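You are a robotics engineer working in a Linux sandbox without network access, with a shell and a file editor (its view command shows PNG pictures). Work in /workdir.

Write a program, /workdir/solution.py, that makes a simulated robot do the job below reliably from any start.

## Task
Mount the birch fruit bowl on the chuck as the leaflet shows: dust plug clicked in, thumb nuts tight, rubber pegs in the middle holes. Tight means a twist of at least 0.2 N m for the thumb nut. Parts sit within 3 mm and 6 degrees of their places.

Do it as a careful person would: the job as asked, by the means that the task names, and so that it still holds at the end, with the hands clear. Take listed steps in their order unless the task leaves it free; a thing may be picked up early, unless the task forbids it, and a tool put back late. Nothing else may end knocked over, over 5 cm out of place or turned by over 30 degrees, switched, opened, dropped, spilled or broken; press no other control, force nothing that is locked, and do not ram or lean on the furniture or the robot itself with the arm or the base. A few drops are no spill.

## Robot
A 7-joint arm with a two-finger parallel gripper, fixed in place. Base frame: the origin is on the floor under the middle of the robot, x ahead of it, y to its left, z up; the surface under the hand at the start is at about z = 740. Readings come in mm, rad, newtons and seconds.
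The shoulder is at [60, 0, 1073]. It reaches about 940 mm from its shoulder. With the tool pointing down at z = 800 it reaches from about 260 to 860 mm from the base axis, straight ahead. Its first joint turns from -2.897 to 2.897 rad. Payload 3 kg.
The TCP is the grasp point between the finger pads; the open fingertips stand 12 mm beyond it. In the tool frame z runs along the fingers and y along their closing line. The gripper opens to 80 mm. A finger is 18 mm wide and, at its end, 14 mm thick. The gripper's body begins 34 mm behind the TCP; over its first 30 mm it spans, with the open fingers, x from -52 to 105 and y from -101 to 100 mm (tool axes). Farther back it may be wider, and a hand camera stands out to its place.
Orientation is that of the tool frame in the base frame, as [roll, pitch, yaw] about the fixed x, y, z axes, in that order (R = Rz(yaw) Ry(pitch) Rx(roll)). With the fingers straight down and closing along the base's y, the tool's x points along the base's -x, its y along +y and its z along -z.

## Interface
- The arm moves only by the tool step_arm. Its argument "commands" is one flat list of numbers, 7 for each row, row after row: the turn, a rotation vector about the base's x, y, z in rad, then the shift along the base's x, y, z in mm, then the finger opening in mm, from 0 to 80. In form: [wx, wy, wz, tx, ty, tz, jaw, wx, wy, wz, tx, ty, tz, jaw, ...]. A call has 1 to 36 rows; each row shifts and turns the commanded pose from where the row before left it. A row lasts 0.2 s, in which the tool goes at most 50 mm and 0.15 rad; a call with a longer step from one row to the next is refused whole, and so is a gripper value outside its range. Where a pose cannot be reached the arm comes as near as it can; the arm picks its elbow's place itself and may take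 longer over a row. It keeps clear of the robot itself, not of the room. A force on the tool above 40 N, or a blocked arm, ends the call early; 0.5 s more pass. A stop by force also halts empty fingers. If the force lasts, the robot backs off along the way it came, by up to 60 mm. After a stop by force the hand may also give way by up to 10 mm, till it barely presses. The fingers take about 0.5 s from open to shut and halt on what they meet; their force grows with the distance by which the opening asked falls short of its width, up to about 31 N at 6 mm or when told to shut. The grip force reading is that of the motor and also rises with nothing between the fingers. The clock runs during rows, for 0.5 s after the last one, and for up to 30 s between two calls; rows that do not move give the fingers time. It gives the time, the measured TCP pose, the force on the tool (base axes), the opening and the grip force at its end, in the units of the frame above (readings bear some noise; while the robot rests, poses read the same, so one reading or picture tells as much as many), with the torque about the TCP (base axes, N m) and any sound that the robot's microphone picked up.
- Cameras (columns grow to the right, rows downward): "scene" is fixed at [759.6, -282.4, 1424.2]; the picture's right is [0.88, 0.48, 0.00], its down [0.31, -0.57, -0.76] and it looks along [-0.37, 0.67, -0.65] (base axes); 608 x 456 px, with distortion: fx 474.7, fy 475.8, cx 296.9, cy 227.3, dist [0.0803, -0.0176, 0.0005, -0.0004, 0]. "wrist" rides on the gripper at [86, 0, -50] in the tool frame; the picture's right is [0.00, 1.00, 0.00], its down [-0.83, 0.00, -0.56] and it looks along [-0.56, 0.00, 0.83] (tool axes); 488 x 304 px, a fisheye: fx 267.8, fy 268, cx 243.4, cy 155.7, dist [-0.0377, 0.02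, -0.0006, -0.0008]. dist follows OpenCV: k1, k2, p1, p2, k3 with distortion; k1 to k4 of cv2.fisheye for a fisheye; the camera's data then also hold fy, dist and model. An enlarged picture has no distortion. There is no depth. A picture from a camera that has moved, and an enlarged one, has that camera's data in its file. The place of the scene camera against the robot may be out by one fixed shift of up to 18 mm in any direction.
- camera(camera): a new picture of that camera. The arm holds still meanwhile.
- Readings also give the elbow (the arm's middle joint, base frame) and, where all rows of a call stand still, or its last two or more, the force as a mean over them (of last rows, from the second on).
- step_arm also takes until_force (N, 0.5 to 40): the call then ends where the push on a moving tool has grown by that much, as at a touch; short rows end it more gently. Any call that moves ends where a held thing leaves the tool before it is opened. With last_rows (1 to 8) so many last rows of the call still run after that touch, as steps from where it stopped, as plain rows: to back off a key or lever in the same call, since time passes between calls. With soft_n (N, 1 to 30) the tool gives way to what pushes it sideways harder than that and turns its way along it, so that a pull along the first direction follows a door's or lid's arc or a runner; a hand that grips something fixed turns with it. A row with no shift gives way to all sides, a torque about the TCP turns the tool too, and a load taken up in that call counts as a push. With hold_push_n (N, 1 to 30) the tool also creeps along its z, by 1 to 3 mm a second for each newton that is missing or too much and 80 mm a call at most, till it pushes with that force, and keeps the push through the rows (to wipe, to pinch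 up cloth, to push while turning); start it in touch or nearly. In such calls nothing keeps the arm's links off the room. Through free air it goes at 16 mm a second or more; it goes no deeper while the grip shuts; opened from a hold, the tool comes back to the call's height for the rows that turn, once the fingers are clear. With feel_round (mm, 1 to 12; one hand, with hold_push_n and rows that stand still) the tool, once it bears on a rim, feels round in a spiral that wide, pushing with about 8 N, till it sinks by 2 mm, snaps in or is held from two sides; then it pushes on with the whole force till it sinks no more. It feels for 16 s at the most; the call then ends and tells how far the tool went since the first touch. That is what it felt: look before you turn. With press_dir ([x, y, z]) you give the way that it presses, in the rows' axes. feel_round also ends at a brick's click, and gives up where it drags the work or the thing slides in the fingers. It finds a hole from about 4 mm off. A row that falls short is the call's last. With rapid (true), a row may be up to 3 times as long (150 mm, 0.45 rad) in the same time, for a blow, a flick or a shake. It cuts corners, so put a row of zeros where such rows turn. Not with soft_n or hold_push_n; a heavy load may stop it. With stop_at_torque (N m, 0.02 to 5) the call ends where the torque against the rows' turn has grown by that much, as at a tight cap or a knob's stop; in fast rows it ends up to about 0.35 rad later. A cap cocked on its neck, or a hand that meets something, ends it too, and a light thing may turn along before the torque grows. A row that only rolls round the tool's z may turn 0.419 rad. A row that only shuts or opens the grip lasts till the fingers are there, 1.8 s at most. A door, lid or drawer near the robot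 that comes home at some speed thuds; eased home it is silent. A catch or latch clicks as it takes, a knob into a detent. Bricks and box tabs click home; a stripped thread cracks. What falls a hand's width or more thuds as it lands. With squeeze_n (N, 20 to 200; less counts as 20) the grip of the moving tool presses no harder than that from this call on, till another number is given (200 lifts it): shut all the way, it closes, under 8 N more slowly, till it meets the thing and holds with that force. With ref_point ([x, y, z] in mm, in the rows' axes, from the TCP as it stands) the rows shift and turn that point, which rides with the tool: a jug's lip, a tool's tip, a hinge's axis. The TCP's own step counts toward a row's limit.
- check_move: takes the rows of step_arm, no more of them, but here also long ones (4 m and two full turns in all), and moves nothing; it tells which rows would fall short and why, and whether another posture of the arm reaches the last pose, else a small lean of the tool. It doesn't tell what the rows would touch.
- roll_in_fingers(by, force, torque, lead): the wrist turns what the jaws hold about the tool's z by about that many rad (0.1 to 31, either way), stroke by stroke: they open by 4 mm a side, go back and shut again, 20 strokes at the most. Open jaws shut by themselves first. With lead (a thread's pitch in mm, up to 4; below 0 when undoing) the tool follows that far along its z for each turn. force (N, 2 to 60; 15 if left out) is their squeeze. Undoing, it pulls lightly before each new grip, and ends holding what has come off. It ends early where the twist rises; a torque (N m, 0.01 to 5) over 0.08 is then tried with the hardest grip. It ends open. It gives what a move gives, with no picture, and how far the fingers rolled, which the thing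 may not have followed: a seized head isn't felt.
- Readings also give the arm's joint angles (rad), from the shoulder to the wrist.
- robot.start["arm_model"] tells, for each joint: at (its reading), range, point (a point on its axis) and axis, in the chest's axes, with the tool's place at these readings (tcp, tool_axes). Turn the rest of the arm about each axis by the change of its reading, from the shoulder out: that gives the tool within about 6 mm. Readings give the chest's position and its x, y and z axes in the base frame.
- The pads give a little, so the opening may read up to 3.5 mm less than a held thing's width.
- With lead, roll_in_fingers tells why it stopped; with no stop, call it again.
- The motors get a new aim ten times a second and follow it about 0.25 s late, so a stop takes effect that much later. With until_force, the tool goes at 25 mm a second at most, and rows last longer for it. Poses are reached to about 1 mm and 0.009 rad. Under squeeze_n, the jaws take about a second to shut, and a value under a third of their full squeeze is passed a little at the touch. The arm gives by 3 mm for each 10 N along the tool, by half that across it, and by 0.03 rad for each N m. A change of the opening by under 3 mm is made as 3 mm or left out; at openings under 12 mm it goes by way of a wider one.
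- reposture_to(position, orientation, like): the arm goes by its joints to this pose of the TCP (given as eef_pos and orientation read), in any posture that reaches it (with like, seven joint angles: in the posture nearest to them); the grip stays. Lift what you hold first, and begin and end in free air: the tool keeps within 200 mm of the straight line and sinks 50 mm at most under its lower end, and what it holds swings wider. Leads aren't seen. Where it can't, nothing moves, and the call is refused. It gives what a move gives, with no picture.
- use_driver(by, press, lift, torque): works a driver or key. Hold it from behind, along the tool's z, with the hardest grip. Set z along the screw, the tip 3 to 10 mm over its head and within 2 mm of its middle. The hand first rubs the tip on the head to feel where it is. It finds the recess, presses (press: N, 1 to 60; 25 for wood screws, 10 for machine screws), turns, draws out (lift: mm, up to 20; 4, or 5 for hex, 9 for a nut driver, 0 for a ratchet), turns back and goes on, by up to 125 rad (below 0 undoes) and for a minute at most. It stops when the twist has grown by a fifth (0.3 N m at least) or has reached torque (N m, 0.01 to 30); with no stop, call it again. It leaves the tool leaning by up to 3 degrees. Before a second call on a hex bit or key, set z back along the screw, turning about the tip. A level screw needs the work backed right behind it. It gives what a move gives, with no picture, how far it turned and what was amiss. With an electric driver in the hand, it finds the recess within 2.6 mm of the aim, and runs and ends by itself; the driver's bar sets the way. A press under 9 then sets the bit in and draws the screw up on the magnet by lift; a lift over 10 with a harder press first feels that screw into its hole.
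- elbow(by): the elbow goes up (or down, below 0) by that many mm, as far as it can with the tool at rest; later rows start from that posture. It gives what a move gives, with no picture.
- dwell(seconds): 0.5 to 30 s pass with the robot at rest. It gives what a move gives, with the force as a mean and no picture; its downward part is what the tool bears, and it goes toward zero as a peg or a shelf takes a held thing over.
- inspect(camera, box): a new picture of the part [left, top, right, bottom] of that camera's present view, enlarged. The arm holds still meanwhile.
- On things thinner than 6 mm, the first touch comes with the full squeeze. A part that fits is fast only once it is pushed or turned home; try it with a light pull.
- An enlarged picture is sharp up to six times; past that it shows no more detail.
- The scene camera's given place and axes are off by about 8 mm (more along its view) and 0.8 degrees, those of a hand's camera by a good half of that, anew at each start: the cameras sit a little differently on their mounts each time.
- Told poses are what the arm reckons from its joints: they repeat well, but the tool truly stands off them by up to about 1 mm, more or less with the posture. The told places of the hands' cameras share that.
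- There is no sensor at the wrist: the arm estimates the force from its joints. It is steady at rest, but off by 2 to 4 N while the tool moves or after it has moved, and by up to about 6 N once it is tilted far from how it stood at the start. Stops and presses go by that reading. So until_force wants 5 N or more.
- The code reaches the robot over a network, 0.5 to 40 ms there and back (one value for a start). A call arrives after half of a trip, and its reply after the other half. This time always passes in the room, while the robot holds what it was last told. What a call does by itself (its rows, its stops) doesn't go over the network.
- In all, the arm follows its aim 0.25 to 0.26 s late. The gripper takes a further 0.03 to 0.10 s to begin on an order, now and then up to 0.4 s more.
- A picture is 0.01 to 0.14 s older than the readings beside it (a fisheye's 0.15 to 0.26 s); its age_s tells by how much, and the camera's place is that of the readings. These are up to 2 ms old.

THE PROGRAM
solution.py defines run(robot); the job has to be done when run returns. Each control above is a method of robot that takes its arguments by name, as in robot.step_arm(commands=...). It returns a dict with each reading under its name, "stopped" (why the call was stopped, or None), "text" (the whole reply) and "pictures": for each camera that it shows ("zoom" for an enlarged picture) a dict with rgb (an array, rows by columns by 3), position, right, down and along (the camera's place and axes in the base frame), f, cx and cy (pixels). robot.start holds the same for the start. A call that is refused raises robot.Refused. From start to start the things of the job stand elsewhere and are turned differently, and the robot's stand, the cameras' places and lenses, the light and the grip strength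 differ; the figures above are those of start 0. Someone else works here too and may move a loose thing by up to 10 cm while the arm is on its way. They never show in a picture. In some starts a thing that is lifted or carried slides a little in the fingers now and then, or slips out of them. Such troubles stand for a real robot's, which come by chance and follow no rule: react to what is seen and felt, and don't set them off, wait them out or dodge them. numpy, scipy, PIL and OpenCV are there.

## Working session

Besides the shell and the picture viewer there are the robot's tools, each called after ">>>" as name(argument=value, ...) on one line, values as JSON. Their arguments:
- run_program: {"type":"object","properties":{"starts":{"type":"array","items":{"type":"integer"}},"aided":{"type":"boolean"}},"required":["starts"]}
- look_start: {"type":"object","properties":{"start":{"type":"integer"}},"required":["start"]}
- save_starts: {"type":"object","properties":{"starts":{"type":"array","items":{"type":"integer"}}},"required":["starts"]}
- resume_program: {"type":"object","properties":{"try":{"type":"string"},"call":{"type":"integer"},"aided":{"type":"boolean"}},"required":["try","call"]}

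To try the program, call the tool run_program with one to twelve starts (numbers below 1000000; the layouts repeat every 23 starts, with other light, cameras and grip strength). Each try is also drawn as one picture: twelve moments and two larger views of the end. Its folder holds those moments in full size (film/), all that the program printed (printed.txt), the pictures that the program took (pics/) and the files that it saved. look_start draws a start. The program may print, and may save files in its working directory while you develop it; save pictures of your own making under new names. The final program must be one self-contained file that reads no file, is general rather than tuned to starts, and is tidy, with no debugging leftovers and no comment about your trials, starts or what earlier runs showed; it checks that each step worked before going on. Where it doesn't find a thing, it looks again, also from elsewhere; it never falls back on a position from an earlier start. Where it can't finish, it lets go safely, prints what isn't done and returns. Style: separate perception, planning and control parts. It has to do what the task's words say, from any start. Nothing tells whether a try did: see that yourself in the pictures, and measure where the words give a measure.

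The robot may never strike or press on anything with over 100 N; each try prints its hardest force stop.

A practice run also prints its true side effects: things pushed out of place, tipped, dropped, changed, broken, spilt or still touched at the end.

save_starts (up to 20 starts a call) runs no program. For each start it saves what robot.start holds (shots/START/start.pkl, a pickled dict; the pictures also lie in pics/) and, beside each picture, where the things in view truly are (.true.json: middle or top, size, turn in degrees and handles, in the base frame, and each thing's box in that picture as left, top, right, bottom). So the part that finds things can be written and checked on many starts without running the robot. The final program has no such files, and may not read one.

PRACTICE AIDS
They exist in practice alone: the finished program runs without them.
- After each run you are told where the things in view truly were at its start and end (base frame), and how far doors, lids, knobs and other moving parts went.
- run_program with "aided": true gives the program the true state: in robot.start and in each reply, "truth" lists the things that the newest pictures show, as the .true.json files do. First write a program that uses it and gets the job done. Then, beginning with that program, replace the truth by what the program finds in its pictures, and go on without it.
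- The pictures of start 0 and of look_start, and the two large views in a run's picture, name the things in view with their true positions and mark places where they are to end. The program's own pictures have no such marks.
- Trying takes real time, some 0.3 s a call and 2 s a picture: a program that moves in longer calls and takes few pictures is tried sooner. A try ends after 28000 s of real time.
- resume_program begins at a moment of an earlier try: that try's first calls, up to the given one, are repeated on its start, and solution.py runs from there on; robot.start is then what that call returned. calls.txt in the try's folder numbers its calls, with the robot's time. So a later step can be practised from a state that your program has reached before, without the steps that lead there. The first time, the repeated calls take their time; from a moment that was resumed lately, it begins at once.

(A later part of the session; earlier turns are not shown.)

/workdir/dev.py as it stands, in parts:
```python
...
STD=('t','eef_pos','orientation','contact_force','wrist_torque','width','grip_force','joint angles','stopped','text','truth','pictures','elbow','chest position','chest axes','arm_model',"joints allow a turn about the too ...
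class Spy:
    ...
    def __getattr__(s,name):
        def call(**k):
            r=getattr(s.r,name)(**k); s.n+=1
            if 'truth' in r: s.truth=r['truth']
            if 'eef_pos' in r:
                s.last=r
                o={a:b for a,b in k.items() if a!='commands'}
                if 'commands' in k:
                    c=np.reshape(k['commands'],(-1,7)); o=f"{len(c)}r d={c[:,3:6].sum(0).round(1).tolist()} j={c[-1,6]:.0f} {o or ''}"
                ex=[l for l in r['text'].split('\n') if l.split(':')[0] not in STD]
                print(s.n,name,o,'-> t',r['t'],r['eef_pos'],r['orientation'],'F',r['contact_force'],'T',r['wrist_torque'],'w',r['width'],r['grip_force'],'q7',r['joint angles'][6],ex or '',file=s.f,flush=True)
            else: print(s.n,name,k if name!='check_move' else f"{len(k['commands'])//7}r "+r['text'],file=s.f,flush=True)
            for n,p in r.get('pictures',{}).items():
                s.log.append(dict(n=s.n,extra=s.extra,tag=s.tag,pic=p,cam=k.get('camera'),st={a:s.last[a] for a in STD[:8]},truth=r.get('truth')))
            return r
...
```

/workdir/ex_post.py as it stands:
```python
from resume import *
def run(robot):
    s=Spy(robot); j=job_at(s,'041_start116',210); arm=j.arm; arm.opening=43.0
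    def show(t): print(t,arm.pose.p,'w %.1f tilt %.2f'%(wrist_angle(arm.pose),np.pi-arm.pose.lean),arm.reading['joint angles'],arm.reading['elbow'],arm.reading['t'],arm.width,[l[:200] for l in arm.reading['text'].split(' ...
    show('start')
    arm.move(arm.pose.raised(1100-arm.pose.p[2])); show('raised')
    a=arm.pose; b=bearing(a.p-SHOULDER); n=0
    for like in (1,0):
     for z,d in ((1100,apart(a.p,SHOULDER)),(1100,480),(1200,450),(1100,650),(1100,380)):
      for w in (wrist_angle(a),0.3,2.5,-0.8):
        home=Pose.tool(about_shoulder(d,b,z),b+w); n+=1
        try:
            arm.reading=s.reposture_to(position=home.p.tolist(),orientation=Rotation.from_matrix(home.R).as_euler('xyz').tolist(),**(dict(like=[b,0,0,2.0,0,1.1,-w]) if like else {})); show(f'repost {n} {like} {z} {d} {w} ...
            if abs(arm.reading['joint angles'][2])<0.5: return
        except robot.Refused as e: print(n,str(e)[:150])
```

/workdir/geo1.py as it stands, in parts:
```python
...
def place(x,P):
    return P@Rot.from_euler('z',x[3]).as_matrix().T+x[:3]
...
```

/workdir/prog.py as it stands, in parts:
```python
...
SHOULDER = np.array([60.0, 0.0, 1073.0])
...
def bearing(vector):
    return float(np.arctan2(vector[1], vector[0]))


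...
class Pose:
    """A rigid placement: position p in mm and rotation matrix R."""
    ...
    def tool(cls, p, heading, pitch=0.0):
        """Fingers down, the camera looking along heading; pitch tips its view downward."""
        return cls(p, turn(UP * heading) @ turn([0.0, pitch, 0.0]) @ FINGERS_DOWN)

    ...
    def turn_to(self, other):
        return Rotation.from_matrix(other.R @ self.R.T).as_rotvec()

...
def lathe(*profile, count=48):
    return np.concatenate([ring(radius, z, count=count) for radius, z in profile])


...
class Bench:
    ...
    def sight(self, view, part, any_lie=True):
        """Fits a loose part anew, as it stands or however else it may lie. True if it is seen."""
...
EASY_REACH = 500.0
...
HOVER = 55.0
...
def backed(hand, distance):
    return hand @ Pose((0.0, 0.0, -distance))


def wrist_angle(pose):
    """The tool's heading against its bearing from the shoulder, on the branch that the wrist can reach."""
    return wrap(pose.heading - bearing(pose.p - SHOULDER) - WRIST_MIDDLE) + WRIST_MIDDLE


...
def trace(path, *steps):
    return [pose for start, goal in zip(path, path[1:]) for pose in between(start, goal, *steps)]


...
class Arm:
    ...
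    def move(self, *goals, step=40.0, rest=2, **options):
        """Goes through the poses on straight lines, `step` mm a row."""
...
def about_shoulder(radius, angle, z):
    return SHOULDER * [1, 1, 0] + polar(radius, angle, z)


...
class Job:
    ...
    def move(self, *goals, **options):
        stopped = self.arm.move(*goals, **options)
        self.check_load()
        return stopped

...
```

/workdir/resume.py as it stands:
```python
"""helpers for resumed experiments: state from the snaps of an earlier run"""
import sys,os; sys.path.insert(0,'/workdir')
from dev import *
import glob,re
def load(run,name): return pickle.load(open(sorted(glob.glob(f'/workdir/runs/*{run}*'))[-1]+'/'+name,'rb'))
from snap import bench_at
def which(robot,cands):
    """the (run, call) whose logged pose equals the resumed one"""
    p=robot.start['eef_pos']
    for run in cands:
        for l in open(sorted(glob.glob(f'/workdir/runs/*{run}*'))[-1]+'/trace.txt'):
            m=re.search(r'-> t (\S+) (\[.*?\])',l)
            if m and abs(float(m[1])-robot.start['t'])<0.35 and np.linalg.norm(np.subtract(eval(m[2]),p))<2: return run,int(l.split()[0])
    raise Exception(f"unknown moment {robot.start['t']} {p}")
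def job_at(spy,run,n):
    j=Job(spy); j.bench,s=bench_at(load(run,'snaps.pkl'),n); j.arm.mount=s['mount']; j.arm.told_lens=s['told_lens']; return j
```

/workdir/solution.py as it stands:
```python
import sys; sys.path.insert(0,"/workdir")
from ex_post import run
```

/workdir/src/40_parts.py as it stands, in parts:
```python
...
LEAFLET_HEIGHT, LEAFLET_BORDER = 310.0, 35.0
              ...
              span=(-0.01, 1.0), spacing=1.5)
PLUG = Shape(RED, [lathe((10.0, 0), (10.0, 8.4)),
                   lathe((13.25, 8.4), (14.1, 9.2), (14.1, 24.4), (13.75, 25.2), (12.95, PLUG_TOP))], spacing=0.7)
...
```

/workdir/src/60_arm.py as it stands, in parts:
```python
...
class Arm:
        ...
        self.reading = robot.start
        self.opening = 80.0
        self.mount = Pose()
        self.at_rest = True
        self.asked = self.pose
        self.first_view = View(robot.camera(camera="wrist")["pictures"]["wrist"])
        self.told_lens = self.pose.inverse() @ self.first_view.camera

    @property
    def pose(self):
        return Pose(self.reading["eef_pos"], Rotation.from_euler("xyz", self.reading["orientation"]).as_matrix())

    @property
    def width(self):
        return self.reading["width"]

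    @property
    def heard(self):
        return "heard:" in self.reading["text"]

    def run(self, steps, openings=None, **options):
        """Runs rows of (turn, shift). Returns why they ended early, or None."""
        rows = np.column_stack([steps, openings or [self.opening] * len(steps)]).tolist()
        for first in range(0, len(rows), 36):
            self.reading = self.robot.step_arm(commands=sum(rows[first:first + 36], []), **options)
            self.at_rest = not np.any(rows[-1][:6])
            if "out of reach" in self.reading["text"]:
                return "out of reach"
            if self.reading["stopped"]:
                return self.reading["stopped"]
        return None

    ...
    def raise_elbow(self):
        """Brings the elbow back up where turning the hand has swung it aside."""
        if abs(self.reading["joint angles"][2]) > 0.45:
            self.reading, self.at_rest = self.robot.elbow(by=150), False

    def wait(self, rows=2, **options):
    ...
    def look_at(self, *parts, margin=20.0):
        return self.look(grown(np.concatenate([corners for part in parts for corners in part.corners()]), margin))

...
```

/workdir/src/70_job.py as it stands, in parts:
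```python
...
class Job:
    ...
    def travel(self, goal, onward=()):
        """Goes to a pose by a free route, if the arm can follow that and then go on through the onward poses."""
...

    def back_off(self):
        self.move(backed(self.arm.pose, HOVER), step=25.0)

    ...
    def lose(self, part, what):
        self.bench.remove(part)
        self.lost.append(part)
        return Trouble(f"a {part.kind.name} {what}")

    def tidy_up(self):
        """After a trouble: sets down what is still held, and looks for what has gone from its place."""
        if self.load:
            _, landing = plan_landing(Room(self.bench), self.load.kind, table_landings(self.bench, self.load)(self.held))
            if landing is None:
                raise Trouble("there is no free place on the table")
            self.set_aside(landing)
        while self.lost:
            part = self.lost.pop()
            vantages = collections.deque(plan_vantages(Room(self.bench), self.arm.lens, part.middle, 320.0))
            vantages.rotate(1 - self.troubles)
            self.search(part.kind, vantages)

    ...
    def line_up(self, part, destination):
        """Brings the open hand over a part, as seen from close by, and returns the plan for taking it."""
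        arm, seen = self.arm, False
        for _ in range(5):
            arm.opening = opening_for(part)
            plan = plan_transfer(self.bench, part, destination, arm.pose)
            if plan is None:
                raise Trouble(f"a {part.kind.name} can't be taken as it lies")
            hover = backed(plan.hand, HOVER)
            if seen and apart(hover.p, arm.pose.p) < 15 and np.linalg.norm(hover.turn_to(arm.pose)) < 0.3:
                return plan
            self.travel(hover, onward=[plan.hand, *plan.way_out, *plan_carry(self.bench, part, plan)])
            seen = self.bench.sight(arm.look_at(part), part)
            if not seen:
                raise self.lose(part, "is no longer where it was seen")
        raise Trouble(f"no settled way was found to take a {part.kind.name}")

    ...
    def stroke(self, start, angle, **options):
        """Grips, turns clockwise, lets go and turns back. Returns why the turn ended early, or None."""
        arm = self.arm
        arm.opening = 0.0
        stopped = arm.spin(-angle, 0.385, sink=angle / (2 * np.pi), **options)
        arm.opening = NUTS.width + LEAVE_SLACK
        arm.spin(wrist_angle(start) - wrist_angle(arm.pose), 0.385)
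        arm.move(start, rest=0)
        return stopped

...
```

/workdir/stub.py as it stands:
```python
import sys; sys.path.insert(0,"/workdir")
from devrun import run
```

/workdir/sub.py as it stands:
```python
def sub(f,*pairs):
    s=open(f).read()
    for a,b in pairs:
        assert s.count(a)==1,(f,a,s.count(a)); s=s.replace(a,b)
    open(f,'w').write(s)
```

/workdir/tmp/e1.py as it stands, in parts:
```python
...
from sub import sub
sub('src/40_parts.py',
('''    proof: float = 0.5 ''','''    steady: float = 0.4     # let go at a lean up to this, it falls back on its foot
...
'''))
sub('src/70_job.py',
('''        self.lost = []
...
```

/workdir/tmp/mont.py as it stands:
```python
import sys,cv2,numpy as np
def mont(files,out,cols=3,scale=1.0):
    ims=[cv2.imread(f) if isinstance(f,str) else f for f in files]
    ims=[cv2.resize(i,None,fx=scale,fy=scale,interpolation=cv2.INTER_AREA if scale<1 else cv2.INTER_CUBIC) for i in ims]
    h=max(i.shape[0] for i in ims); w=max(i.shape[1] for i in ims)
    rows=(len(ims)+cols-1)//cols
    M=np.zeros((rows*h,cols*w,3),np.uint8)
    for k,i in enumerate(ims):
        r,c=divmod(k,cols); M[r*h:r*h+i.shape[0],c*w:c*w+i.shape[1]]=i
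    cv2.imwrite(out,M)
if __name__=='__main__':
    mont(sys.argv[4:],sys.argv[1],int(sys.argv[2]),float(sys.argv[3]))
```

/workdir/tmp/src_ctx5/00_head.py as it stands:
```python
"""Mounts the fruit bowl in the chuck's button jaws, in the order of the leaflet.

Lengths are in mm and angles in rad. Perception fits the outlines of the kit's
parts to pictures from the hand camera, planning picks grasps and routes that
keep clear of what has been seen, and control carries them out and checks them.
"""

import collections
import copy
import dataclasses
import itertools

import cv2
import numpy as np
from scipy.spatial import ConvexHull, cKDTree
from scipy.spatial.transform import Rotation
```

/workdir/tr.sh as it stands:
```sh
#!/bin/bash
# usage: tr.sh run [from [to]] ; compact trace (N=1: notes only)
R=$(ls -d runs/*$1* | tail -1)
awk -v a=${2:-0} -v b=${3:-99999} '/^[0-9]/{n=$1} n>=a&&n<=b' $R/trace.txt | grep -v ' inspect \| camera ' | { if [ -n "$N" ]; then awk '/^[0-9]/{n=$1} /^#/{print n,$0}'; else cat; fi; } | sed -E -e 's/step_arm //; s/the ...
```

```bash
cd /workdir; python3 - <<'E'
from sub import sub
sub('src/00_head.py',("import collections\n","import collections\nimport contextlib\n"))
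sub('src/40_parts.py',("[lathe((10.0, 0), (10.0, 8.4)),","[lathe((8.5, -1.5), (10.0, 0), (10.0, 8.4)),"))
sub('src/60_arm.py',
('''    def run(self, steps''','''    @property
    def swivel(self):
        """How far the elbow has swung aside."""
        return abs(self.reading["joint angles"][2])

    def run(self, steps'''),
('''        if abs(self.reading["joint angles"][2]) > 0.45:
            self.reading, self.at_rest = self.robot.elbow(by=150), False
''','''        if self.swivel > 0.45:
            self.reading, self.at_rest = self.robot.elbow(by=150), False

    def reposture(self, pose):
        """Goes by the joints, through free air, to a pose with the elbow straight up."""
        angles = Rotation.from_matrix(pose.R).as_euler("xyz")
        like = [bearing(pose.p - SHOULDER), 0.0, 0.0, 2.0, 0.0, 1.1, -wrist_angle(pose)]
        self.reading = self.robot.reposture_to(position=pose.p.tolist(), orientation=angles.tolist(), like=like)
        self.asked, self.at_rest = pose, False
'''))
sub('src/70_job.py',
('''    def back_off(self):''','''    def unwind(self):
        """Brings a swivelled arm back into its usual posture, high over the bench, if it can."""
        ahead = bearing(self.arm.pose.p - SHOULDER)
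        aloft = about_shoulder(EASY_REACH, ahead, self.bench.table + LEAFLET_HEIGHT + 80.0)
        with contextlib.suppress(Trouble, self.arm.robot.Refused):
            self.travel(Pose(aloft, self.arm.pose.R))
            self.arm.reposture(Pose.tool(aloft, ahead))

    def back_off(self):'''),
('''        """After a trouble: sets down what is still held, and looks for what has gone from its place."""''',
 '''        """Between steps: sets down what is still held, and looks for what has gone from its place."""'''),
('''        while self.lost:
''','''        if self.arm.swivel > 0.9:
            self.unwind()
        while self.lost:
'''),
('''        arm, seen = self.arm, False
        for _ in range(5):
''','''        arm = self.arm
        for looks in range(5):
'''),
('''            hover = backed(plan.hand, HOVER)
            if seen and apart''','''            hover, spot = backed(plan.hand, HOVER), part.spot
            if looks and apart'''),
('''            seen = self.bench.sight(arm.look_at(part), part)
            if not seen:
                raise self.lose(part, "is no longer where it was seen")
''','''            if not self.bench.sight(arm.look_at(part), part):
                raise self.lose(part, "is no longer where it was seen")
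            if looks > 1 and np.linalg.norm(part.spot - spot) < 2.0:
                return plan
'''))
E
./build.sh; cat build.sh; N=1 ./tr.sh 041_start125 70 700 | grep -v 'SIGHT.*False.*x1$' | cut -c1-160 | head -70
```

```text
#!/bin/bash
cd /workdir; first=1; : > prog.py
for f in src/*.py; do [ $first = 1 ] || echo >> prog.py; first=0; cat $f >> prog.py; done
python3 - <<'P'
s=open('/workdir/prog.py').read().rstrip()+'\n'; open('/workdir/prog.py','w').write(s)
P
python3 -c "import prog"
73 # SIGHT rubber peg True [ 593.13 -465.29 762.34] 0.0 1.00/1.00x1
92 # SIGHT rubber peg True [ 594.3 -510.51 762.39] 0.0 1.00/1.00x1
116 # SIGHT jaw plate True [701.08 343.07 753.63] 0.0 0.98/1.00x1
116 # MAP mount [0.24 0.52 0.62] [ -4. -11. 10.] chuck [518.8 -79.72 820.46] 0.779 missing [0,0,0,0,0] fixtures 15
116 # NEXT dust plug [ 348. -201. 758.] 0.0 
120 # SIGHT dust plug True [ 350. -200.89 758.66] 0.0 1.00/1.00x1
120 # PLAN c3 pitch 0.00 w 0.3 -> 0.00 w 0.3 lean 0.00 out 0 to [519. -80. 838.]
126 # DROPPED at [ 441.7 -134.7 896.7]
127 # PRINT Trouble: a dust plug slipped out of the fingers.
129 # SIGHT dust plug True [ 351.49 -155.56 743.84] 3.14 0.98/1.00x15
129 # NEXT dust plug [ 351. -156. 744.] 3.14 aside
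135 # SIGHT dust plug True [ 352.17 -153.77 745.2 ] 3.14 0.78/1.00x15
135 # PLAN c230 pitch 0.40 w 1.8 -> 0.75 w 1.9 lean 1.99 out 0 to [537. 237. 760.]
144 # LOWER short 0.9
146 # SIGHT dust plug True [538.05 234.37 752.88] 1.69 0.69/1.00x15
146 # NEXT dust plug [538. 234. 753.] 1.69 aside
149 # SIGHT dust plug True [536.97 235.77 752.89] 1.61 1.00/1.00x1
149 # PLAN c84 pitch 0.40 w 1.9 -> 0.85 w 0.3 lean 0.36 out 0 to [546. 233. 767.]
158 # LOWER short 2.9
160 # SIGHT dust plug True [544.59 234.56 758.9 ] 0.02 0.95/1.00x1
160 # NEXT dust plug [545. 235. 759.] 0.02 
163 # SIGHT dust plug True [545.59 234.78 759.08] 0.02 0.99/1.00x1
163 # PLAN c1 pitch 0.00 w 0.3 -> 0.02 w 1.6 lean 0.00 out 0 to [519. -80. 838.]
169 # HELD dust plug 0.97/0.55x2 [ 0.33 -0.12 -0.52] [ 4. -45. 1.]
169 # CHUCK 0.94/0.56x1 [0.26 0.21 0.12] -1
172 # LOWER short -0.3
172 # INSERT dust plug short -0.3
174 # CHUCK 0.88/0.57x1 [ 0.22 -0.18 -0.14] -2
174 # PLACED dust plug 0.92/1.00x3 [-0.26 0.78 -0.63] lean 29 top 0.96
181 # CHUCK 1.00/0.74x1 [ 0.16 -0.09 -0.07] 0
181 # PLACED dust plug 0.88/1.00x3 [ 0.68 0.18 -1.59] lean 13 top 0.76
181 # NEXT thumb nut [ 418. -100. 759.] 0.0 aside
186 # SIGHT thumb nut True [ 418.72 -100.71 758.82] 0.0 0.99/1.00x1
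186 # PLAN c41 pitch 0.40 w 0.5 -> 0.40 w 1.2 lean 0.00 out 0 to [ 407. -386. 764.]
195 # LOWER short 2.9
197 # SIGHT thumb nut True [ 409.18 -384.48 758.97] 0.01 1.00/1.00x1
197 # NEXT thumb nut [ 444. -213. 759.] 0.0 aside
200 # SIGHT thumb nut True [ 444.98 -213.13 758.78] 0.0 0.94/1.00x1
200 # PLAN c10 pitch 0.00 w 1.8 -> 0.00 w -0.0 lean 0.00 out 0 to [ 379. -310. 765.]
209 # LOWER short 3.3
211 # SIGHT thumb nut True [ 378.33 -309.05 758.92] 0.01 0.93/1.00x1
211 # NEXT jaw plate [598. 66. 754.] 0.0 
214 # SIGHT jaw plate True [596.07 65. 754.71] 0.0 1.00/1.00x1
214 # PLAN c7 pitch 0.00 w -1.9 -> 0.00 w 2.6 lean 0.00 out 0 to [ 564. -126. 842.]
220 # DROPPED at [ 567.4 -120.9 899.9]
221 # PRINT Trouble: a jaw plate slipped out of the fingers.
223 # SIGHT jaw plate True [ 646.53 -136.12 753.31] 0.0 0.99/0.91x1
223 # NEXT jaw plate [ 647. -136. 753.] 0.0 
227 # SIGHT jaw plate True [ 646.34 -135.73 755.09] 0.0 0.99/0.82x1
227 # PLAN c23 pitch 0.55 w -0.1 -> 0.55 w -0.5 lean 0.00 out 0 to [ 567. -128. 845.]
233 # HELD jaw plate 0.98/0.55x2 [-0.19 -0.3 -0.46] [-1. 2. 4.]
233 # CHUCK 0.99/0.63x1 [0.13 0.63 0.72] 1
236 # LOWER short 18.3
237 # INSERT jaw plate short 0.2
239 # CHUCK 0.99/0.50x1 [0.31 0.67 0.59] 0
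239 # PLACED jaw plate 0.99/0.82x3 [ 0.58 -0.32 -0.24] lean 7 top 0.84
239 # NEXT jaw plate [384. 45. 753.] 0.0 
244 # SIGHT jaw plate True [382.85 42.88 755.01] 0.0 0.99/0.92x1
244 # PLAN c11 pitch 0.30 w 1.3 -> 0.30 w 0.8 lean 0.00 out 0 to [566. -33. 845.]
252 # HELD jaw plate 0.96/0.55x2 [ 0.46 0.19 -0.51] [-9. 10. 4.]
252 # CHUCK 0.95/0.93x1 [ 0.13 -0.62 -0.07] 4
255 # LOWER short 8.6
256 # INSERT jaw plate short 0.9
258 # CHUCK 0.90/0.57x1 [-0.01 -0.63 -0.42] 4
258 # PLACED jaw plate 0.99/0.89x3 [-0.58 0.02 0.27] lean 9 top 0.97
258 # NEXT jaw plate [378. 238. 754.] 0.0 
263 # SIGHT jaw plate True [376.45 235.72 754.86] 0.0 0.99/1.00x1
263 # PLAN c5 pitch 0.00 w 2.4 -> 0.00 w 1.1 lean 0.00 out 0 to [ 473. -125. 842.]
271 # HELD jaw plate 0.93/0.92x2 [ 0.22 -0.07 -0.38] [-2. 0. 4.]
271 # CHUCK 0.52/0.30x1 [ 0.68 -1.35 0.02] 4
```

```bash
cd /workdir; sed 's/devrun/ex_drop/' stub.py > solution.py
```

```text
(no output)
```

>>> run_program(starts=[116,120])

```text
start 116: the program ran to its end; ended at 4768 s after 2260 calls; force stops 0; side effects: none; picture: runs/044_start116/film.png
truly, at the start (base frame, mm): jaw plate middle [263.0, 417.0, 750.0], turned 162.0 degrees; jaw plate middle [432.0, 568.0, 750.0], turned -40.0 degrees; jaw plate middle [312.0, 725.0, 750.0], turned 32.0 degrees; jaw plate middle [147.0, 581.0, 750.0], turned -30.0 degrees; rubber peg middle [714.0, 57.0, 761.0], turned -45.0 degrees; rubber peg middle [747.0, 24.0, 761.0], turned -45.0 degrees; rubber peg middle [750.0, 92.0, 761.0], turned -45.0 degrees; rubber peg middle [782.0, 59.0, 761.0], turned -45.0 degrees; rubber peg middle [785.0, 127.0, 761.0], turned -45.0 degrees; rubber peg middle [817.0, 95.0, 761.0], turned -45.0 degrees; rubber peg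 middle [820.0, 163.0, 761.0], turned -45.0 degrees; rubber peg middle [853.0, 130.0, 761.0], turned -45.0 degrees; birch fruit bowl middle [705.0, 286.0, 772.0], turned -57.0 degrees; dust plug middle [369.0, 245.0, 753.0], turned -55.0 degrees; thumb nut middle [542.0, 216.0, 752.0], turned 103.0 degrees; thumb nut middle [594.0, 171.0, 752.0], turned -42.0 degrees
truly, at the end (base frame, mm): jaw plate middle [497.0, 515.0, 751.0], turned -72.0 degrees; jaw plate middle [566.0, 382.0, 832.0], turned 0.0 degrees; jaw plate middle [495.0, 311.0, 832.0], turned -90.0 degrees; jaw plate middle [424.0, 382.0, 832.0], turned -180.0 degrees; rubber peg middle [714.0, 57.0, 761.0], turned -45.0 degrees; rubber peg middle [747.0, 24.0, 761.0], turned -45.0 degrees; rubber peg middle [750.0, 92.0, 761.0], turned -45.0 degrees; rubber peg middle [782.0, 59.0, 761.0], turned -45.0 degrees; rubber peg middle [785.0, 127.0, 761.0], turned -45.0 degrees; rubber peg middle [817.0, 95.0, 761.0], turned -45.0 degrees; rubber peg middle [820.0, 163.0, 761.0], turned -45.0 degrees; rubber peg middle [853.0, 130.0, 761.0], turned -45.0 degrees; birch fruit bowl middle [705.0, 286.0, 772.0], turned -57.0 degrees; dust plug middle [495.0, 382.0, 820.0], turned -123.0 degrees; thumb nut middle [542.0, 216.0, 752.0], turned 103.0 degrees; thumb nut middle [594.0, 171.0, 752.0], turned -42.0 degrees
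[89] Trouble: a dust plug slipped out of the fingers.
[94] Trouble: a joint of the arm would come to its end on the way.
[95] Trouble: a joint of the arm would come to its end on the way.
[162] Trouble: a jaw plate slipped out of the fingers.
[679] Trouble: a jaw plate was not found.
[891] Trouble: a jaw plate was not found.
[1105] Trouble: a jaw plate was not found.
[1325] Trouble: a jaw plate was not found.
[1537] Trouble: a jaw plate was not found.
[1752] Trouble: a jaw plate was not found.
[1779] Trouble: a jaw plate is no longer where it was seen.
[2258] Trouble: a jaw plate was not found.
[2258] Stopped: too many tries have failed. Not done: jaw plate.

start 120: the program ran to its end; ended at 252 s after 167 calls; force stops 0; side effects: none; picture: runs/044_start120/film.png
truly, at the start (base frame, mm): jaw plate middle [252.0, 442.0, 750.0], turned 109.0 degrees; jaw plate middle [452.0, 535.0, 750.0], turned 36.0 degrees; jaw plate middle [287.0, 727.0, 750.0], turned 18.0 degrees; jaw plate middle [78.0, 563.0, 750.0], turned -174.0 degrees; rubber peg middle [643.0, 57.0, 761.0], turned -45.0 degrees; rubber peg middle [676.0, 24.0, 761.0], turned -45.0 degrees; rubber peg middle [679.0, 92.0, 761.0], turned -45.0 degrees; rubber peg middle [711.0, 59.0, 761.0], turned -45.0 degrees; rubber peg middle [714.0, 127.0, 761.0], turned -45.0 degrees; rubber peg middle [747.0, 95.0, 761.0], turned -45.0 degrees; rubber peg middle [750.0, 163.0, 761.0], turned -45.0 degrees; rubber peg middle [782.0, 130.0, 761.0], turned -45.0 degrees; birch fruit bowl middle [611.0, 236.0, 772.0], turned -48.0 degrees; dust plug middle [284.0, 295.0, 753.0], turned 92.0 degrees; thumb nut middle [402.0, 279.0, 752.0], turned -34.0 degrees; thumb nut middle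 [362.0, 335.0, 752.0], turned 34.0 degrees
truly, at the end (base frame, mm): jaw plate middle [248.0, 527.0, 750.0], turned -180.0 degrees; jaw plate middle [452.0, 535.0, 750.0], turned 36.0 degrees; jaw plate middle [287.0, 727.0, 750.0], turned 18.0 degrees; jaw plate middle [78.0, 563.0, 750.0], turned -174.0 degrees; rubber peg middle [643.0, 57.0, 761.0], turned -45.0 degrees; rubber peg middle [676.0, 24.0, 761.0], turned -45.0 degrees; rubber peg middle [679.0, 92.0, 761.0], turned -45.0 degrees; rubber peg middle [711.0, 59.0, 761.0], turned -45.0 degrees; rubber peg middle [714.0, 127.0, 761.0], turned -45.0 degrees; rubber peg middle [747.0, 95.0, 761.0], turned -45.0 degrees; rubber peg middle [750.0, 163.0, 761.0], turned -45.0 degrees; rubber peg middle [782.0, 130.0, 761.0], turned -45.0 degrees; birch fruit bowl middle [611.0, 236.0, 772.0], turned -48.0 degrees; dust plug middle [424.0, 382.0, 820.0], turned 85.0 degrees; thumb nut middle [402.0, 279.0, 752.0], turned -34.0 degrees; thumb nut middle [361.0, 335.0, 752.0], turned 32.0 degrees
[91] Trouble: a dust plug slipped out of the fingers.
[156] Trouble: a joint of the arm would come to its end on the way.
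[157] Trouble: a joint of the arm would come to its end on the way.
[158] Trouble: a joint of the arm would come to its end on the way.
[159] Trouble: a joint of the arm would come to its end on the way.
[160] Trouble: a joint of the arm would come to its end on the way.
[161] Trouble: a joint of the arm would come to its end on the way.
[162] Trouble: a joint of the arm would come to its end on the way.
[163] Trouble: a joint of the arm would come to its end on the way.
[163] Stopped: too many tries have failed. Not done: jaw plate.
```

```bash
cd /workdir; N=1 ./tr.sh 044_start120 70 700 | grep -v 'SIGHT.*False.*x1$' | cut -c1-160 | head -50;  W=330 ./tr.sh 044_start120 148 165 | grep -v TRUTH; grep '^15[0-5] ' runs/044_start120/trace.txt | cut -c1-250; python3 - <<'E'
from dev import *
L=pickle.load(open('runs/044_start120/log.pkl','rb'))
for l in L[-8:]: print(l['n'],l['st']['joint angles'],l['st']['eef_pos'],l['st']['orientation'])
E
```

```text
 # SIGHT jaw plate True [447.96 533.84 754.35] 0.0 0.95/0.81x1
 # SIGHT rubber peg True [749.92 162.16 763.02] 0.0 1.00/1.00x1
80 # SIGHT rubber peg True [781.85 129.8 763.05] 0.0 1.00/1.00x1
80 # MAP mount [3.25 0.56 0.73] [ 2. -0. -6.] chuck [423.91 381.61 821.14] -0.0029 missing [0,0,0,0,0] fixtures 15
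80 # NEXT dust plug [283. 296. 759.] 0.0 
84 # SIGHT dust plug True [284.13 295.53 759.54] 0.0 0.97/1.00x1
84 # PLAN c3 pitch 0.00 w 0.1 -> 0.00 w -0.2 lean 0.00 out 0 to [424. 382. 839.]
90 # DROPPED at [336.1 326.7 896.7]
91 # PRINT Trouble: a dust plug slipped out of the fingers.
93 # SIGHT dust plug True [263.14 369.95 751.85] 1.56 0.95/1.00x15
93 # NEXT jaw plate [254. 437. 756.] 0.0 aside
97 # SIGHT jaw plate True [254.42 435.84 755.67] 0.0 0.98/0.97x1
97 # PLAN c1 pitch 0.00 w -0.8 -> 0.00 w 0.4 lean 0.00 out 0 to [254. 527. 761.]
106 # LOWER short 3.7
108 # SIGHT jaw plate True [253.4 527.28 755.71] 0.0 0.94/0.92x1
108 # NEXT dust plug [263. 370. 752.] 1.56 aside
113 # SIGHT dust plug True [263.91 368.48 753.51] 1.6 1.00/1.00x1
113 # PLAN c92 pitch 0.40 w -0.5 -> 0.85 w 0.4 lean 0.35 out 0 to [194. 365. 768.]
121 # LOWER short 2.6
123 # SIGHT dust plug True [195.65 366.61 759.49] 0.01 0.96/1.00x1
123 # NEXT dust plug [196. 367. 759.] 0.01 
126 # SIGHT dust plug True [195.39 367.1 759.98] 0.01 1.00/1.00x1
126 # PLAN c3 pitch 0.00 w 0.4 -> 0.01 w 1.4 lean 0.00 out 0 to [424. 382. 839.]
132 # HELD dust plug 0.97/0.54x2 [ 0.02 -0.1 -0.8 ] [ 0. -1. -0.]
132 # CHUCK 0.97/0.56x1 [0.14 0.06 0.42] 0
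135 # LOWER short -0.2
135 # INSERT dust plug short -0.2
137 # CHUCK 0.99/0.64x1 [0.31 0.05 0.4 ] -1
137 # PLACED dust plug 0.90/1.00x3 [-0.22 0.1 -0.42] lean 12 top 0.25
146 # CHUCK 1.00/0.70x1 [0.06 0.07 0.2 ] 1
146 # PLACED dust plug 0.87/1.00x3 [ 0.86 0.4 -1.26] lean 24 top 1.1
146 # NEXT thumb nut [361. 335. 759.] 0.0 aside
151 # SIGHT thumb nut True [361.35 334.68 759.27] 0.0 1.00/1.00x1
151 # PLAN c60 pitch 0.75 w 3.1 -> 0.75 w 0.3 lean 0.00 out 0 to [164. 396. 765.]
156 # PRINT Trouble: a joint of the arm would come to its end on the way.
157 # PRINT Trouble: a joint of the arm would come to its end on the way.
158 # PRINT Trouble: a joint of the arm would come to its end on the way.
159 # PRINT Trouble: a joint of the arm would come to its end on the way.
160 # PRINT Trouble: a joint of the arm would come to its end on the way.
161 # PRINT Trouble: a joint of the arm would come to its end on the way.
162 # PRINT Trouble: a joint of the arm would come to its end on the way.
163 # PRINT Trouble: a joint of the arm would come to its end on the way.
163 # PRINT Stopped: too many tries have failed. Not done: jaw plate.
148 check_move 21r every row is in reach
149 31r d=[-91.6,-76.5,-84.4] j=41 -> t 236.0 [330.8,304.4,805.0] F [2.4,-0.6,-0.5] w 42.5 0.0 
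150 elbow {'by': 150} -> t 237.0 [330.8,304.4,805.1] F [2.4,-0.6,-0.3] w 42.5 0.0 ['out of reach,approached as far as the arm can: row 1']
151 1r d=[0.0,0.0,0.0] j=41 -> t 237.7 [331.0,304.2,805.1] F [2.6,-0.5,-0.3] w 42.5 0.2 
# SIGHT thumb nut True [361.35 334.68 759.27] 0.0 1.00/1.00x1
# PLAN c60 pitch 0.75 w 3.1 -> 0.75 w 0.3 lean 0.00 out 0 to [164. 396. 765.]
153 8r d=[27.5,27.6,-40.4] j=41 {'until_force': 7.0} -> t 242.1 [358.5,332.1,765.2] F [1.0,-0.2,0.2] w 42.5 0.0 
154 6r d=[0.0,0.0,0.0] j=0 -> t 244.6 [358.5,332.1,765.2] F [0.8,-0.2,0.4] w 24.4 25.4 
155 2r d=[-0.0,-0.3,11.5] j=0 -> t 245.5 [358.7,332.0,776.5] F [1.1,-0.4,-1.2] w 24.4 26.1 
156 check_move 8r would fall short: row 4,5,6,7,8 (row 4: joint 1 at its end (1 is at the shoulder); short by 22.0 mm and 0.244 rad; another posture of the arm reaches the last pose)
# PRINT Trouble: a joint of the arm would come to its end on the way.
157 check_move 7r would fall short: row 4,5,6,7 (row 4: joint 1,2 at its end (1 is at the shoulder); short by 11.0 mm and 0.105 rad; another posture of the arm reaches the last pose)
# PRINT Trouble: a joint of the arm would come to its end on the way.
158 check_move 6r would fall short: row 4,5,6 (row 4: joint 1 at its end (1 is at the shoulder); short by 49.0 mm and 0.367 rad; another posture of the arm reaches the last pose)
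# PRINT Trouble: a joint of the arm would come to its end on the way.
159 check_move 10r would fall short: row 4,5,6,7,8,9,10 (row 4: joint 1 at its end (1 is at the shoulder); short by 8.0 mm and 0.122 rad; another posture of the arm reaches the last pose)
# PRINT Trouble: a joint of the arm would come to its end on the way.
160 check_move 6r would fall short: row 4,5,6 (row 4: joint 1 at its end (1 is at the shoulder); short by 43.0 mm and 0.244 rad; another posture of the arm reaches the last pose)
# PRINT Trouble: a joint of the arm would come to its end on the way.
161 check_move 11r would fall short: row 4,5,6,7,8,9,10,11 (row 4: joint 1 at its end (1 is at the shoulder); short by 3.0 mm and 0.052 rad; another posture of the arm reaches the last pose)
# PRINT Trouble: a joint of the arm would come to its end on the way.
162 check_move 12r would fall short: row 4,5,6,7,8,9,10,11,12 (row 4: joint 1 at its end (1 is at the shoulder); short by 6.0 mm and 0.122 rad; another posture of the arm reaches the last pose)
# PRINT Trouble: a joint of the arm would come to its end on the way.
163 check_move 4r would fall short: row 3,4 (row 3: joint 1,2 at its end (1 is at the shoulder); short by 51.0 mm and 0.192 rad; another posture of the arm reaches the last pose)
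# PRINT Trouble: a joint of the arm would come to its end on the way.
# PRINT Stopped: too many tries have failed. Not done: jaw plate.
164 check_move 8r would fall short: row 4,5,6,7,8 (row 4: joint 1 at its end (1 is at the shoulder); short by 25.0 mm and 0.332 rad; another posture of the arm reaches the last pose)
165 3r d=[0.0,0.0,-37.4] j=0 {'until_force': 7.0} -> t 249.9 [358.6,331.6,764.9] F [1.9,0.0,-0.7] w 24.4 25.5 ["stopped in row 1: FORCE"]
150 elbow {'by': 150} -> t 237.0 [330.8, 304.4, 805.1] [-3.136, -0.751, 0.782] F [2.4, -0.6, -0.3] T [0.19, 0.17, 0.05] w 42.5 0.0 q7 -0.632 ['out of reach, approached as far as the arm can: row 1']
151 step_arm 1r d=[0.0, 0.0, 0.0] j=41  -> t 237.7 [331.0, 304.2, 805.1] [-3.138, -0.751, 0.782] F [2.6, -0.5, -0.3] T [0.18, 0.19, 0.06] w 42.5 0.2 q7 -0.634 ['mean force: [2.43, -0.54, -0.21]']
152 inspect {'camera': 'wrist', 'box': [146, 75, 327, 255]}
153 step_arm 8r d=[27.5, 27.6, -40.4] j=41 {'until_force': 7.0} -> t 242.1 [358.5, 332.1, 765.2] [-3.138, -0.751, 0.782] F [1.0, -0.2, 0.2] T [0.05, -0.07, 0.18] w 42.5 0.0 q7 -0.906 ['mean force: [1.05, -0.4, 0.29]']
154 step_arm 6r d=[0.0, 0.0, 0.0] j=0  -> t 244.6 [358.5, 332.1, 765.2] [-3.138, -0.751, 0.782] F [0.8, -0.2, 0.4] T [0.05, -0.05, 0.19] w 24.4 25.4 q7 -0.906 ['mean force: [0.86, -0.38, 0.37]']
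155 step_arm 2r d=[-0.0, -0.3, 11.5] j=0  -> t 245.5 [358.7, 332.0, 776.5] [-3.138, -0.751, 0.782] F [1.1, -0.4, -1.2] T [0.27, 0.11, 0.0] w 24.4 26.1 q7 -0.937 
109 [0.778, 0.51, 0.419, 2.159, -0.4, 0.548, -0.079] [253.3, 526.6, 816.1] [-3.138, -0.003, -1.569]
114 [2.115, 0.424, -0.942, 2.857, -0.304, -0.304, 0.995] [241.2, 355.8, 808.6] [-3.14, 0.396, -2.56]
124 [1.55, 0.609, -0.222, 1.991, -0.073, 1.382, -0.216] [193.5, 406.6, 804.1] [-3.136, -0.85, -1.572]
127 [1.412, 0.131, -0.175, 2.745, 0.089, 0.267, -0.421] [195.7, 366.7, 820.2] [-3.141, 0.0, -1.569]
133 [1.223, 0.323, -0.398, 2.304, 0.23, 0.545, -1.602] [424.8, 381.4, 857.0] [-3.136, -0.003, -0.892]
138 [1.229, 0.236, -0.41, 2.307, 0.154, 0.618, -1.545] [423.0, 381.8, 892.1] [-3.135, -0.004, -0.892]
147 [1.34, 0.26, -0.522, 2.297, 0.223, 0.63, -0.529] [423.4, 382.2, 889.5] [3.14, 0.0, -1.96]
152 [2.791, -0.447, -2.135, 2.684, -2.845, 0.56, -0.634] [331.0, 304.2, 805.1] [-3.138, -0.751, 0.782]
```

```bash
cd /workdir; N=1 ./tr.sh 044_start116 80 260 | grep -v 'SIGHT.*False.*x1$' | cut -c1-160 | head -60; W=300 ./tr.sh 044_start116 92 100; grep reposture runs/044_start116/trace.txt | cut -c1-200 | head
```

```text
 # SIGHT rubber peg True [853.58 130.26 763.3 ] 0.0 1.00/1.00x1
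 # MAP mount [0.18 4.28 8.89] [ 5. -2. 1.] chuck [494.95 382.57 821.37] -0.0068 missing [0,0,0,0,0] fixtures 15
 # NEXT dust plug [370. 246. 759.] 0.0 
82 # SIGHT dust plug True [369.95 245.67 759.69] 0.0 0.97/1.00x1
82 # PLAN c2 pitch 0.00 w 0.1 -> 0.00 w 0.1 lean 0.00 out 0 to [495. 383. 839.]
88 # DROPPED at [412.1 291.1 897.2]
89 # PRINT Trouble: a dust plug slipped out of the fingers.
91 # SIGHT dust plug True [440.28 328.66 759.17] 0.0 1.00/0.83x1
91 # NEXT dust plug [440. 329. 759.] 0.0 
94 # PRINT Trouble: a joint of the arm would come to its end on the way.
94 # NEXT dust plug [440. 329. 759.] 0.0 
95 # PRINT Trouble: a joint of the arm would come to its end on the way.
95 # NEXT dust plug [440. 329. 759.] 0.0 aside
100 # SIGHT dust plug True [439.62 327.87 759.49] 0.0 1.00/1.00x1
100 # PLAN c91 pitch 0.65 w 3.2 -> 0.65 w 0.4 lean 0.00 out 0 to [448. 140. 766.]
109 # LOWER short 2.5
111 # SIGHT dust plug True [444.97 137.48 759.56] 0.01 1.00/1.00x1
116 # NEXT dust plug [445. 137. 760.] 0.01 
118 # SIGHT dust plug True [445.68 137.4 759.83] 0.01 0.99/1.00x1
118 # PLAN c3 pitch 0.00 w 0.2 -> 0.01 w 1.8 lean 0.00 out 0 to [495. 383. 839.]
124 # HELD dust plug 0.98/0.55x2 [ 0.05 -0.29 -0.78] [ 0. -1. 0.]
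124 # CHUCK 1.00/0.57x1 [ 0.17 -0.04 0.17] -1
127 # LOWER short 2.2
128 # INSERT dust plug short -2.6
130 # CHUCK 1.00/0.60x1 [0.24 0.19 0.08] 0
130 # PLACED dust plug 0.87/1.00x3 [-1.08 0.26 -3.19] lean 37 top 1.31
137 # CHUCK 1.00/0.71x1 [-0.07 -0.03 -0.29] 0
137 # PLACED dust plug 0.90/1.00x3 [-0.15 0.99 -0.88] lean 20 top 1.13
137 # NEXT jaw plate [431. 577. 754.] 0.0 
140 # SIGHT jaw plate True [427.29 572.9 755.44] 0.0 0.99/0.97x1
140 # PLAN c3 pitch 0.00 w -1.7 -> 0.00 w -0.7 lean 0.00 out 0 to [560. 382. 843.]
146 # HELD jaw plate 0.90/0.56x2 [ 0.34 -0.2 -0.48] [-0. 6. 4.]
146 # CHUCK 0.97/0.47x1 [-0.55 0.95 0.1 ] 10
149 # LOWER short 8.7
150 # INSERT jaw plate short 0.4
152 # CHUCK 1.00/0.38x1 [0.07 0.65 0.51] 2
152 # PLACED jaw plate 0.96/0.97x3 [ 0.29 -0.38 0.26] lean 8 top 0.4
152 # NEXT jaw plate [269. 419. 754.] 0.0 
155 # SIGHT jaw plate True [268.33 416.27 756.24] 0.0 0.99/0.96x1
155 # PLAN c2 pitch 0.00 w 1.7 -> 0.00 w 0.8 lean 0.00 out 0 to [495. 447. 843.]
161 # DROPPED at [495.1 448.2 900.8]
162 # PRINT Trouble: a jaw plate slipped out of the fingers.
164 # SIGHT jaw plate False [502.95 528.57 755.37] 0.0 0.51/0.80x14
164 # SIGHT jaw plate False [478.95 495.57 755.37] 0.0 0.21/0.51x14
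164 # SIGHT jaw plate False [517.95 483.57 755.37] 0.0 0.09/0.91x14
164 # SIGHT jaw plate False [205.95 876.57 755.37] 0.0 0.05/1.00x14
164 # SIGHT jaw plate False [401.35 318.97 845.37] 0.0 0.07/0.78x14
164 # SIGHT jaw plate False [452.35 285.97 845.37] 0.0 0.04/1.00x14
164 # SIGHT jaw plate False [578.35 246.97 845.37] 0.0 0.11/0.98x14
164 # SIGHT jaw plate False [491.35 519.97 845.37] 0.0 0.08/1.00x14
164 # SIGHT jaw plate False [611.35 312.97 845.37] 0.0 0.09/0.99x14
176 # SIGHT jaw plate False [-101.05 412.57 755.37] 0.0 0.22/0.84x14
176 # SIGHT jaw plate False [486.95 532.57 755.37] 0.0 0.44/0.69x14
176 # SIGHT jaw plate False [279.95 115.57 755.37] 0.0 0.04/0.95x14
176 # SIGHT jaw plate False [270.95 229.57 755.37] 0.0 0.12/1.00x14
176 # SIGHT jaw plate False [ 15.95 289.57 755.37] 0.0 0.10/0.99x14
176 # SIGHT jaw plate False [422.35 306.97 845.37] 0.0 0.06/1.00x14
176 # SIGHT jaw plate False [518.35 450.97 845.37] 0.0 0.17/0.98x14
186 # SIGHT jaw plate False [500.95 524.57 755.37] 0.0 0.46/0.99x14
186 # SIGHT jaw plate False [509.95 479.57 755.37] 0.0 0.08/0.92x14
# SIGHT dust plug True [440.28 328.66 759.17] 0.0 1.00/0.83x1
# NEXT dust plug [440. 329. 759.] 0.0 
94 check_move 22r would fall short: row 19,20,21,22 (row 19: joint 1 at its end (1 is at the shoulder); short by 5.0 mm and 0.105 rad; another posture of the arm reaches the last pose)
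# PRINT Trouble: a joint of the arm would come to its end on the way.
# NEXT dust plug [440. 329. 759.] 0.0 
95 check_move 25r would fall short: row 20,21,22,23,24,25 (row 20: joint 1 at its end (1 is at the shoulder); short by 11.0 mm and 0.401 rad; another posture of the arm reaches the last pose)
# PRINT Trouble: a joint of the arm would come to its end on the way.
# NEXT dust plug [440. 329. 759.] 0.0 aside
96 check_move 24r every row is in reach
97 36r d=[76.2,73.0,-168.0] j=43 -> t 117.1 [409.8,299.4,805.9] F [1.0,0.1,-1.3] w 42.7 0.0 
98 1r d=[0.0,0.0,0.0] j=43 -> t 117.8 [410.0,299.6,806.2] F [1.1,0.1,-1.5] w 42.7 0.0 
99 elbow {'by': 150} -> t 118.8 [409.8,299.7,806.4] F [1.7,-0.1,-2.1] w 42.7 0.0 ['out of reach,approached as far as the arm can: row 1']
100 1r d=[0.0,0.0,0.0] j=43 -> t 119.5 [409.9,299.4,806.4] F [1.8,0.1,-2.0] w 42.7 0.0 
116 reposture_to {'position': [524.6887834576953, 184.56525818421835, 1129.372914350224], 'orientation': [-3.141592653589793, 0.0, -2.7635193617005376], 'like': [0.3780732918892555, 0.0, 0.0, 2.0, 0.0
```

```bash
cd /workdir; sed -i "s/'q7',r\['joint angles'\]\[6\]/'q',np.round(r['joint angles'],1).tolist()/" dev.py; sed -i 's/s\/ q7 \[-0-9.\]\*\/\/;/s\/ q7 [-0-9.]*\/\/; s\/ q \\[[^]]*\\]\/\/;/' tr.sh; grep -c "'q'," dev.py; cat tr.sh | tail -1 | cut -c150-400
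cat > ex_post.py <<'E'
from resume import *
def run(robot):
    s=Spy(robot); j=job_at(s,'044_start120',155); arm=j.arm; arm.opening=0.0
    def show(t): print(t,arm.pose.p.round(),'w %.1f tilt %.2f'%(wrist_angle(arm.pose),np.pi-arm.pose.lean),np.round(arm.reading['joint angles'],2),arm.reading['t'],arm.width,[l[:60] for l in arm.reading['text'].split('\n') if l.split(':')[0] not in STD and 'mean' not in l])
    def chk(*goals):
        poses = [arm.pose, *trace([arm.pose, *goals], np.inf, 0.5)]
        rows = [np.r_[a.turn_to(b), b.p - a.p, 0] for a, b in zip(poses, poses[1:])]
        return s.check_move(commands=np.ravel(rows[:36]).tolist())['text'][:170]
    show('start')
    a=arm.pose; b=bearing(a.p-SHOULDER); up=Pose(np.r_[a.p[:2],950],a.R); al=Pose(about_shoulder(500,b,1130),a.R)
    print(chk(up,al)); print(chk(up,al,Pose.tool(al.p,b+wrist_angle(a)))); print(chk(up,al,Pose.tool(al.p,b)))
    arm.move(up); show('up'); arm.move(al); show('aloft'); n=0
    for like in (1,0):
      for R,nm in ((Pose.tool(al.p,b).R,'down w0'),(Pose.tool(al.p,b+wrist_angle(a)).R,'down same w'),(a.R,'same')):
        home=Pose(al.p,R); n+=1
        try:
            arm.reading=s.reposture_to(position=home.p.tolist(),orientation=Rotation.from_matrix(home.R).as_euler('xyz').tolist(),**(dict(like=[b,0,0,2.0,0,1.1,-wrist_angle(home)]) if like else {})); show(f'repost {like} {nm}')
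            if abs(arm.reading['joint angles'][2])<0.5 and abs(arm.reading['joint angles'][4])<0.5: return
        except robot.Refused as e: print(like,nm,str(e)[:150])
E
sed 's/devrun/ex_post/' stub.py > solution.py
```

```text
1
1} /^#/{print n,$0}'; else cat; fi; } | sed -E -e 's/step_arm //; s/the force on the tool changed by as much as was asked[^"]*/FORCE/; s/, /,/g; s/ q7 [-0-9.]*//; s/ q \[[^]]*\]//; s/ T \[[^]]*\]//; s/\[.mean force: [^]]*\].\]//; s/ +/ /g; s/(\] )\[[-
```

>>> resume_program(try="044_start120", call=155)

```text
start 120: the program ran to its end; ended at 253 s after 7 calls; force stops 0; side effects: jaw nut is still touched; picture: runs/045_start120/film.png
truly, at the start (base frame, mm): jaw plate middle [252.0, 442.0, 750.0], turned 109.0 degrees; jaw plate middle [452.0, 535.0, 750.0], turned 36.0 degrees; jaw plate middle [287.0, 727.0, 750.0], turned 18.0 degrees; jaw plate middle [78.0, 563.0, 750.0], turned -174.0 degrees; rubber peg middle [643.0, 57.0, 761.0], turned -45.0 degrees; rubber peg middle [676.0, 24.0, 761.0], turned -45.0 degrees; rubber peg middle [679.0, 92.0, 761.0], turned -45.0 degrees; rubber peg middle [711.0, 59.0, 761.0], turned -45.0 degrees; rubber peg middle [714.0, 127.0, 761.0], turned -45.0 degrees; rubber peg middle [747.0, 95.0, 761.0], turned -45.0 degrees; rubber peg middle [750.0, 163.0, 761.0], turned -45.0 degrees; rubber peg middle [782.0, 130.0, 761.0], turned -45.0 degrees; birch fruit bowl middle [611.0, 236.0, 772.0], turned -48.0 degrees; dust plug middle [284.0, 295.0, 753.0], turned 92.0 degrees; thumb nut middle [402.0, 279.0, 752.0], turned -34.0 degrees; thumb nut middle [362.0, 335.0, 752.0], turned 34.0 degrees
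truly, at the end (base frame, mm): jaw plate middle [248.0, 527.0, 750.0], turned -180.0 degrees; jaw plate middle [452.0, 535.0, 750.0], turned 36.0 degrees; jaw plate middle [287.0, 727.0, 750.0], turned 18.0 degrees; jaw plate middle [78.0, 563.0, 750.0], turned -174.0 degrees; rubber peg middle [643.0, 57.0, 761.0], turned -45.0 degrees; rubber peg middle [676.0, 24.0, 761.0], turned -45.0 degrees; rubber peg middle [679.0, 92.0, 761.0], turned -45.0 degrees; rubber peg middle [711.0, 59.0, 761.0], turned -45.0 degrees; rubber peg middle [714.0, 127.0, 761.0], turned -45.0 degrees; rubber peg middle [747.0, 95.0, 761.0], turned -45.0 degrees; rubber peg middle [750.0, 163.0, 761.0], turned -45.0 degrees; rubber peg middle [782.0, 130.0, 761.0], turned -45.0 degrees; birch fruit bowl middle [611.0, 236.0, 772.0], turned -48.0 degrees; dust plug middle [424.0, 382.0, 820.0], turned 85.0 degrees; thumb nut middle [402.0, 279.0, 752.0], turned -34.0 degrees; thumb nut middle [398.0, 376.0, 1118.0], turned -150.0 degrees
start [359. 332. 776.] w 3.1 tilt 0.75 [ 2.75 -0.74 -2.17  2.56 -2.78  0.65 -0.94] 245.5 24.4 []
every row is in reach
every row is in reach
every row is in reach
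up [358. 331. 950.] w 3.1 tilt 0.75 [ 1.96 -0.44 -1.32  2.67 -2.22  0.29 -1.28] 247.7 24.4 []
aloft [ 394.  372. 1130.] w 3.1 tilt 0.75 [ 1.7  -0.65 -0.88  2.56 -1.19  0.48 -2.23] 249.7 24.4 []
repost 1 down w0 [ 394.  372. 1130.] w 0.0 tilt 0.00 [ 0.88 -0.18 -0.04  2.12 -0.01  1.2   0.  ] 253.5 24.4 []
```

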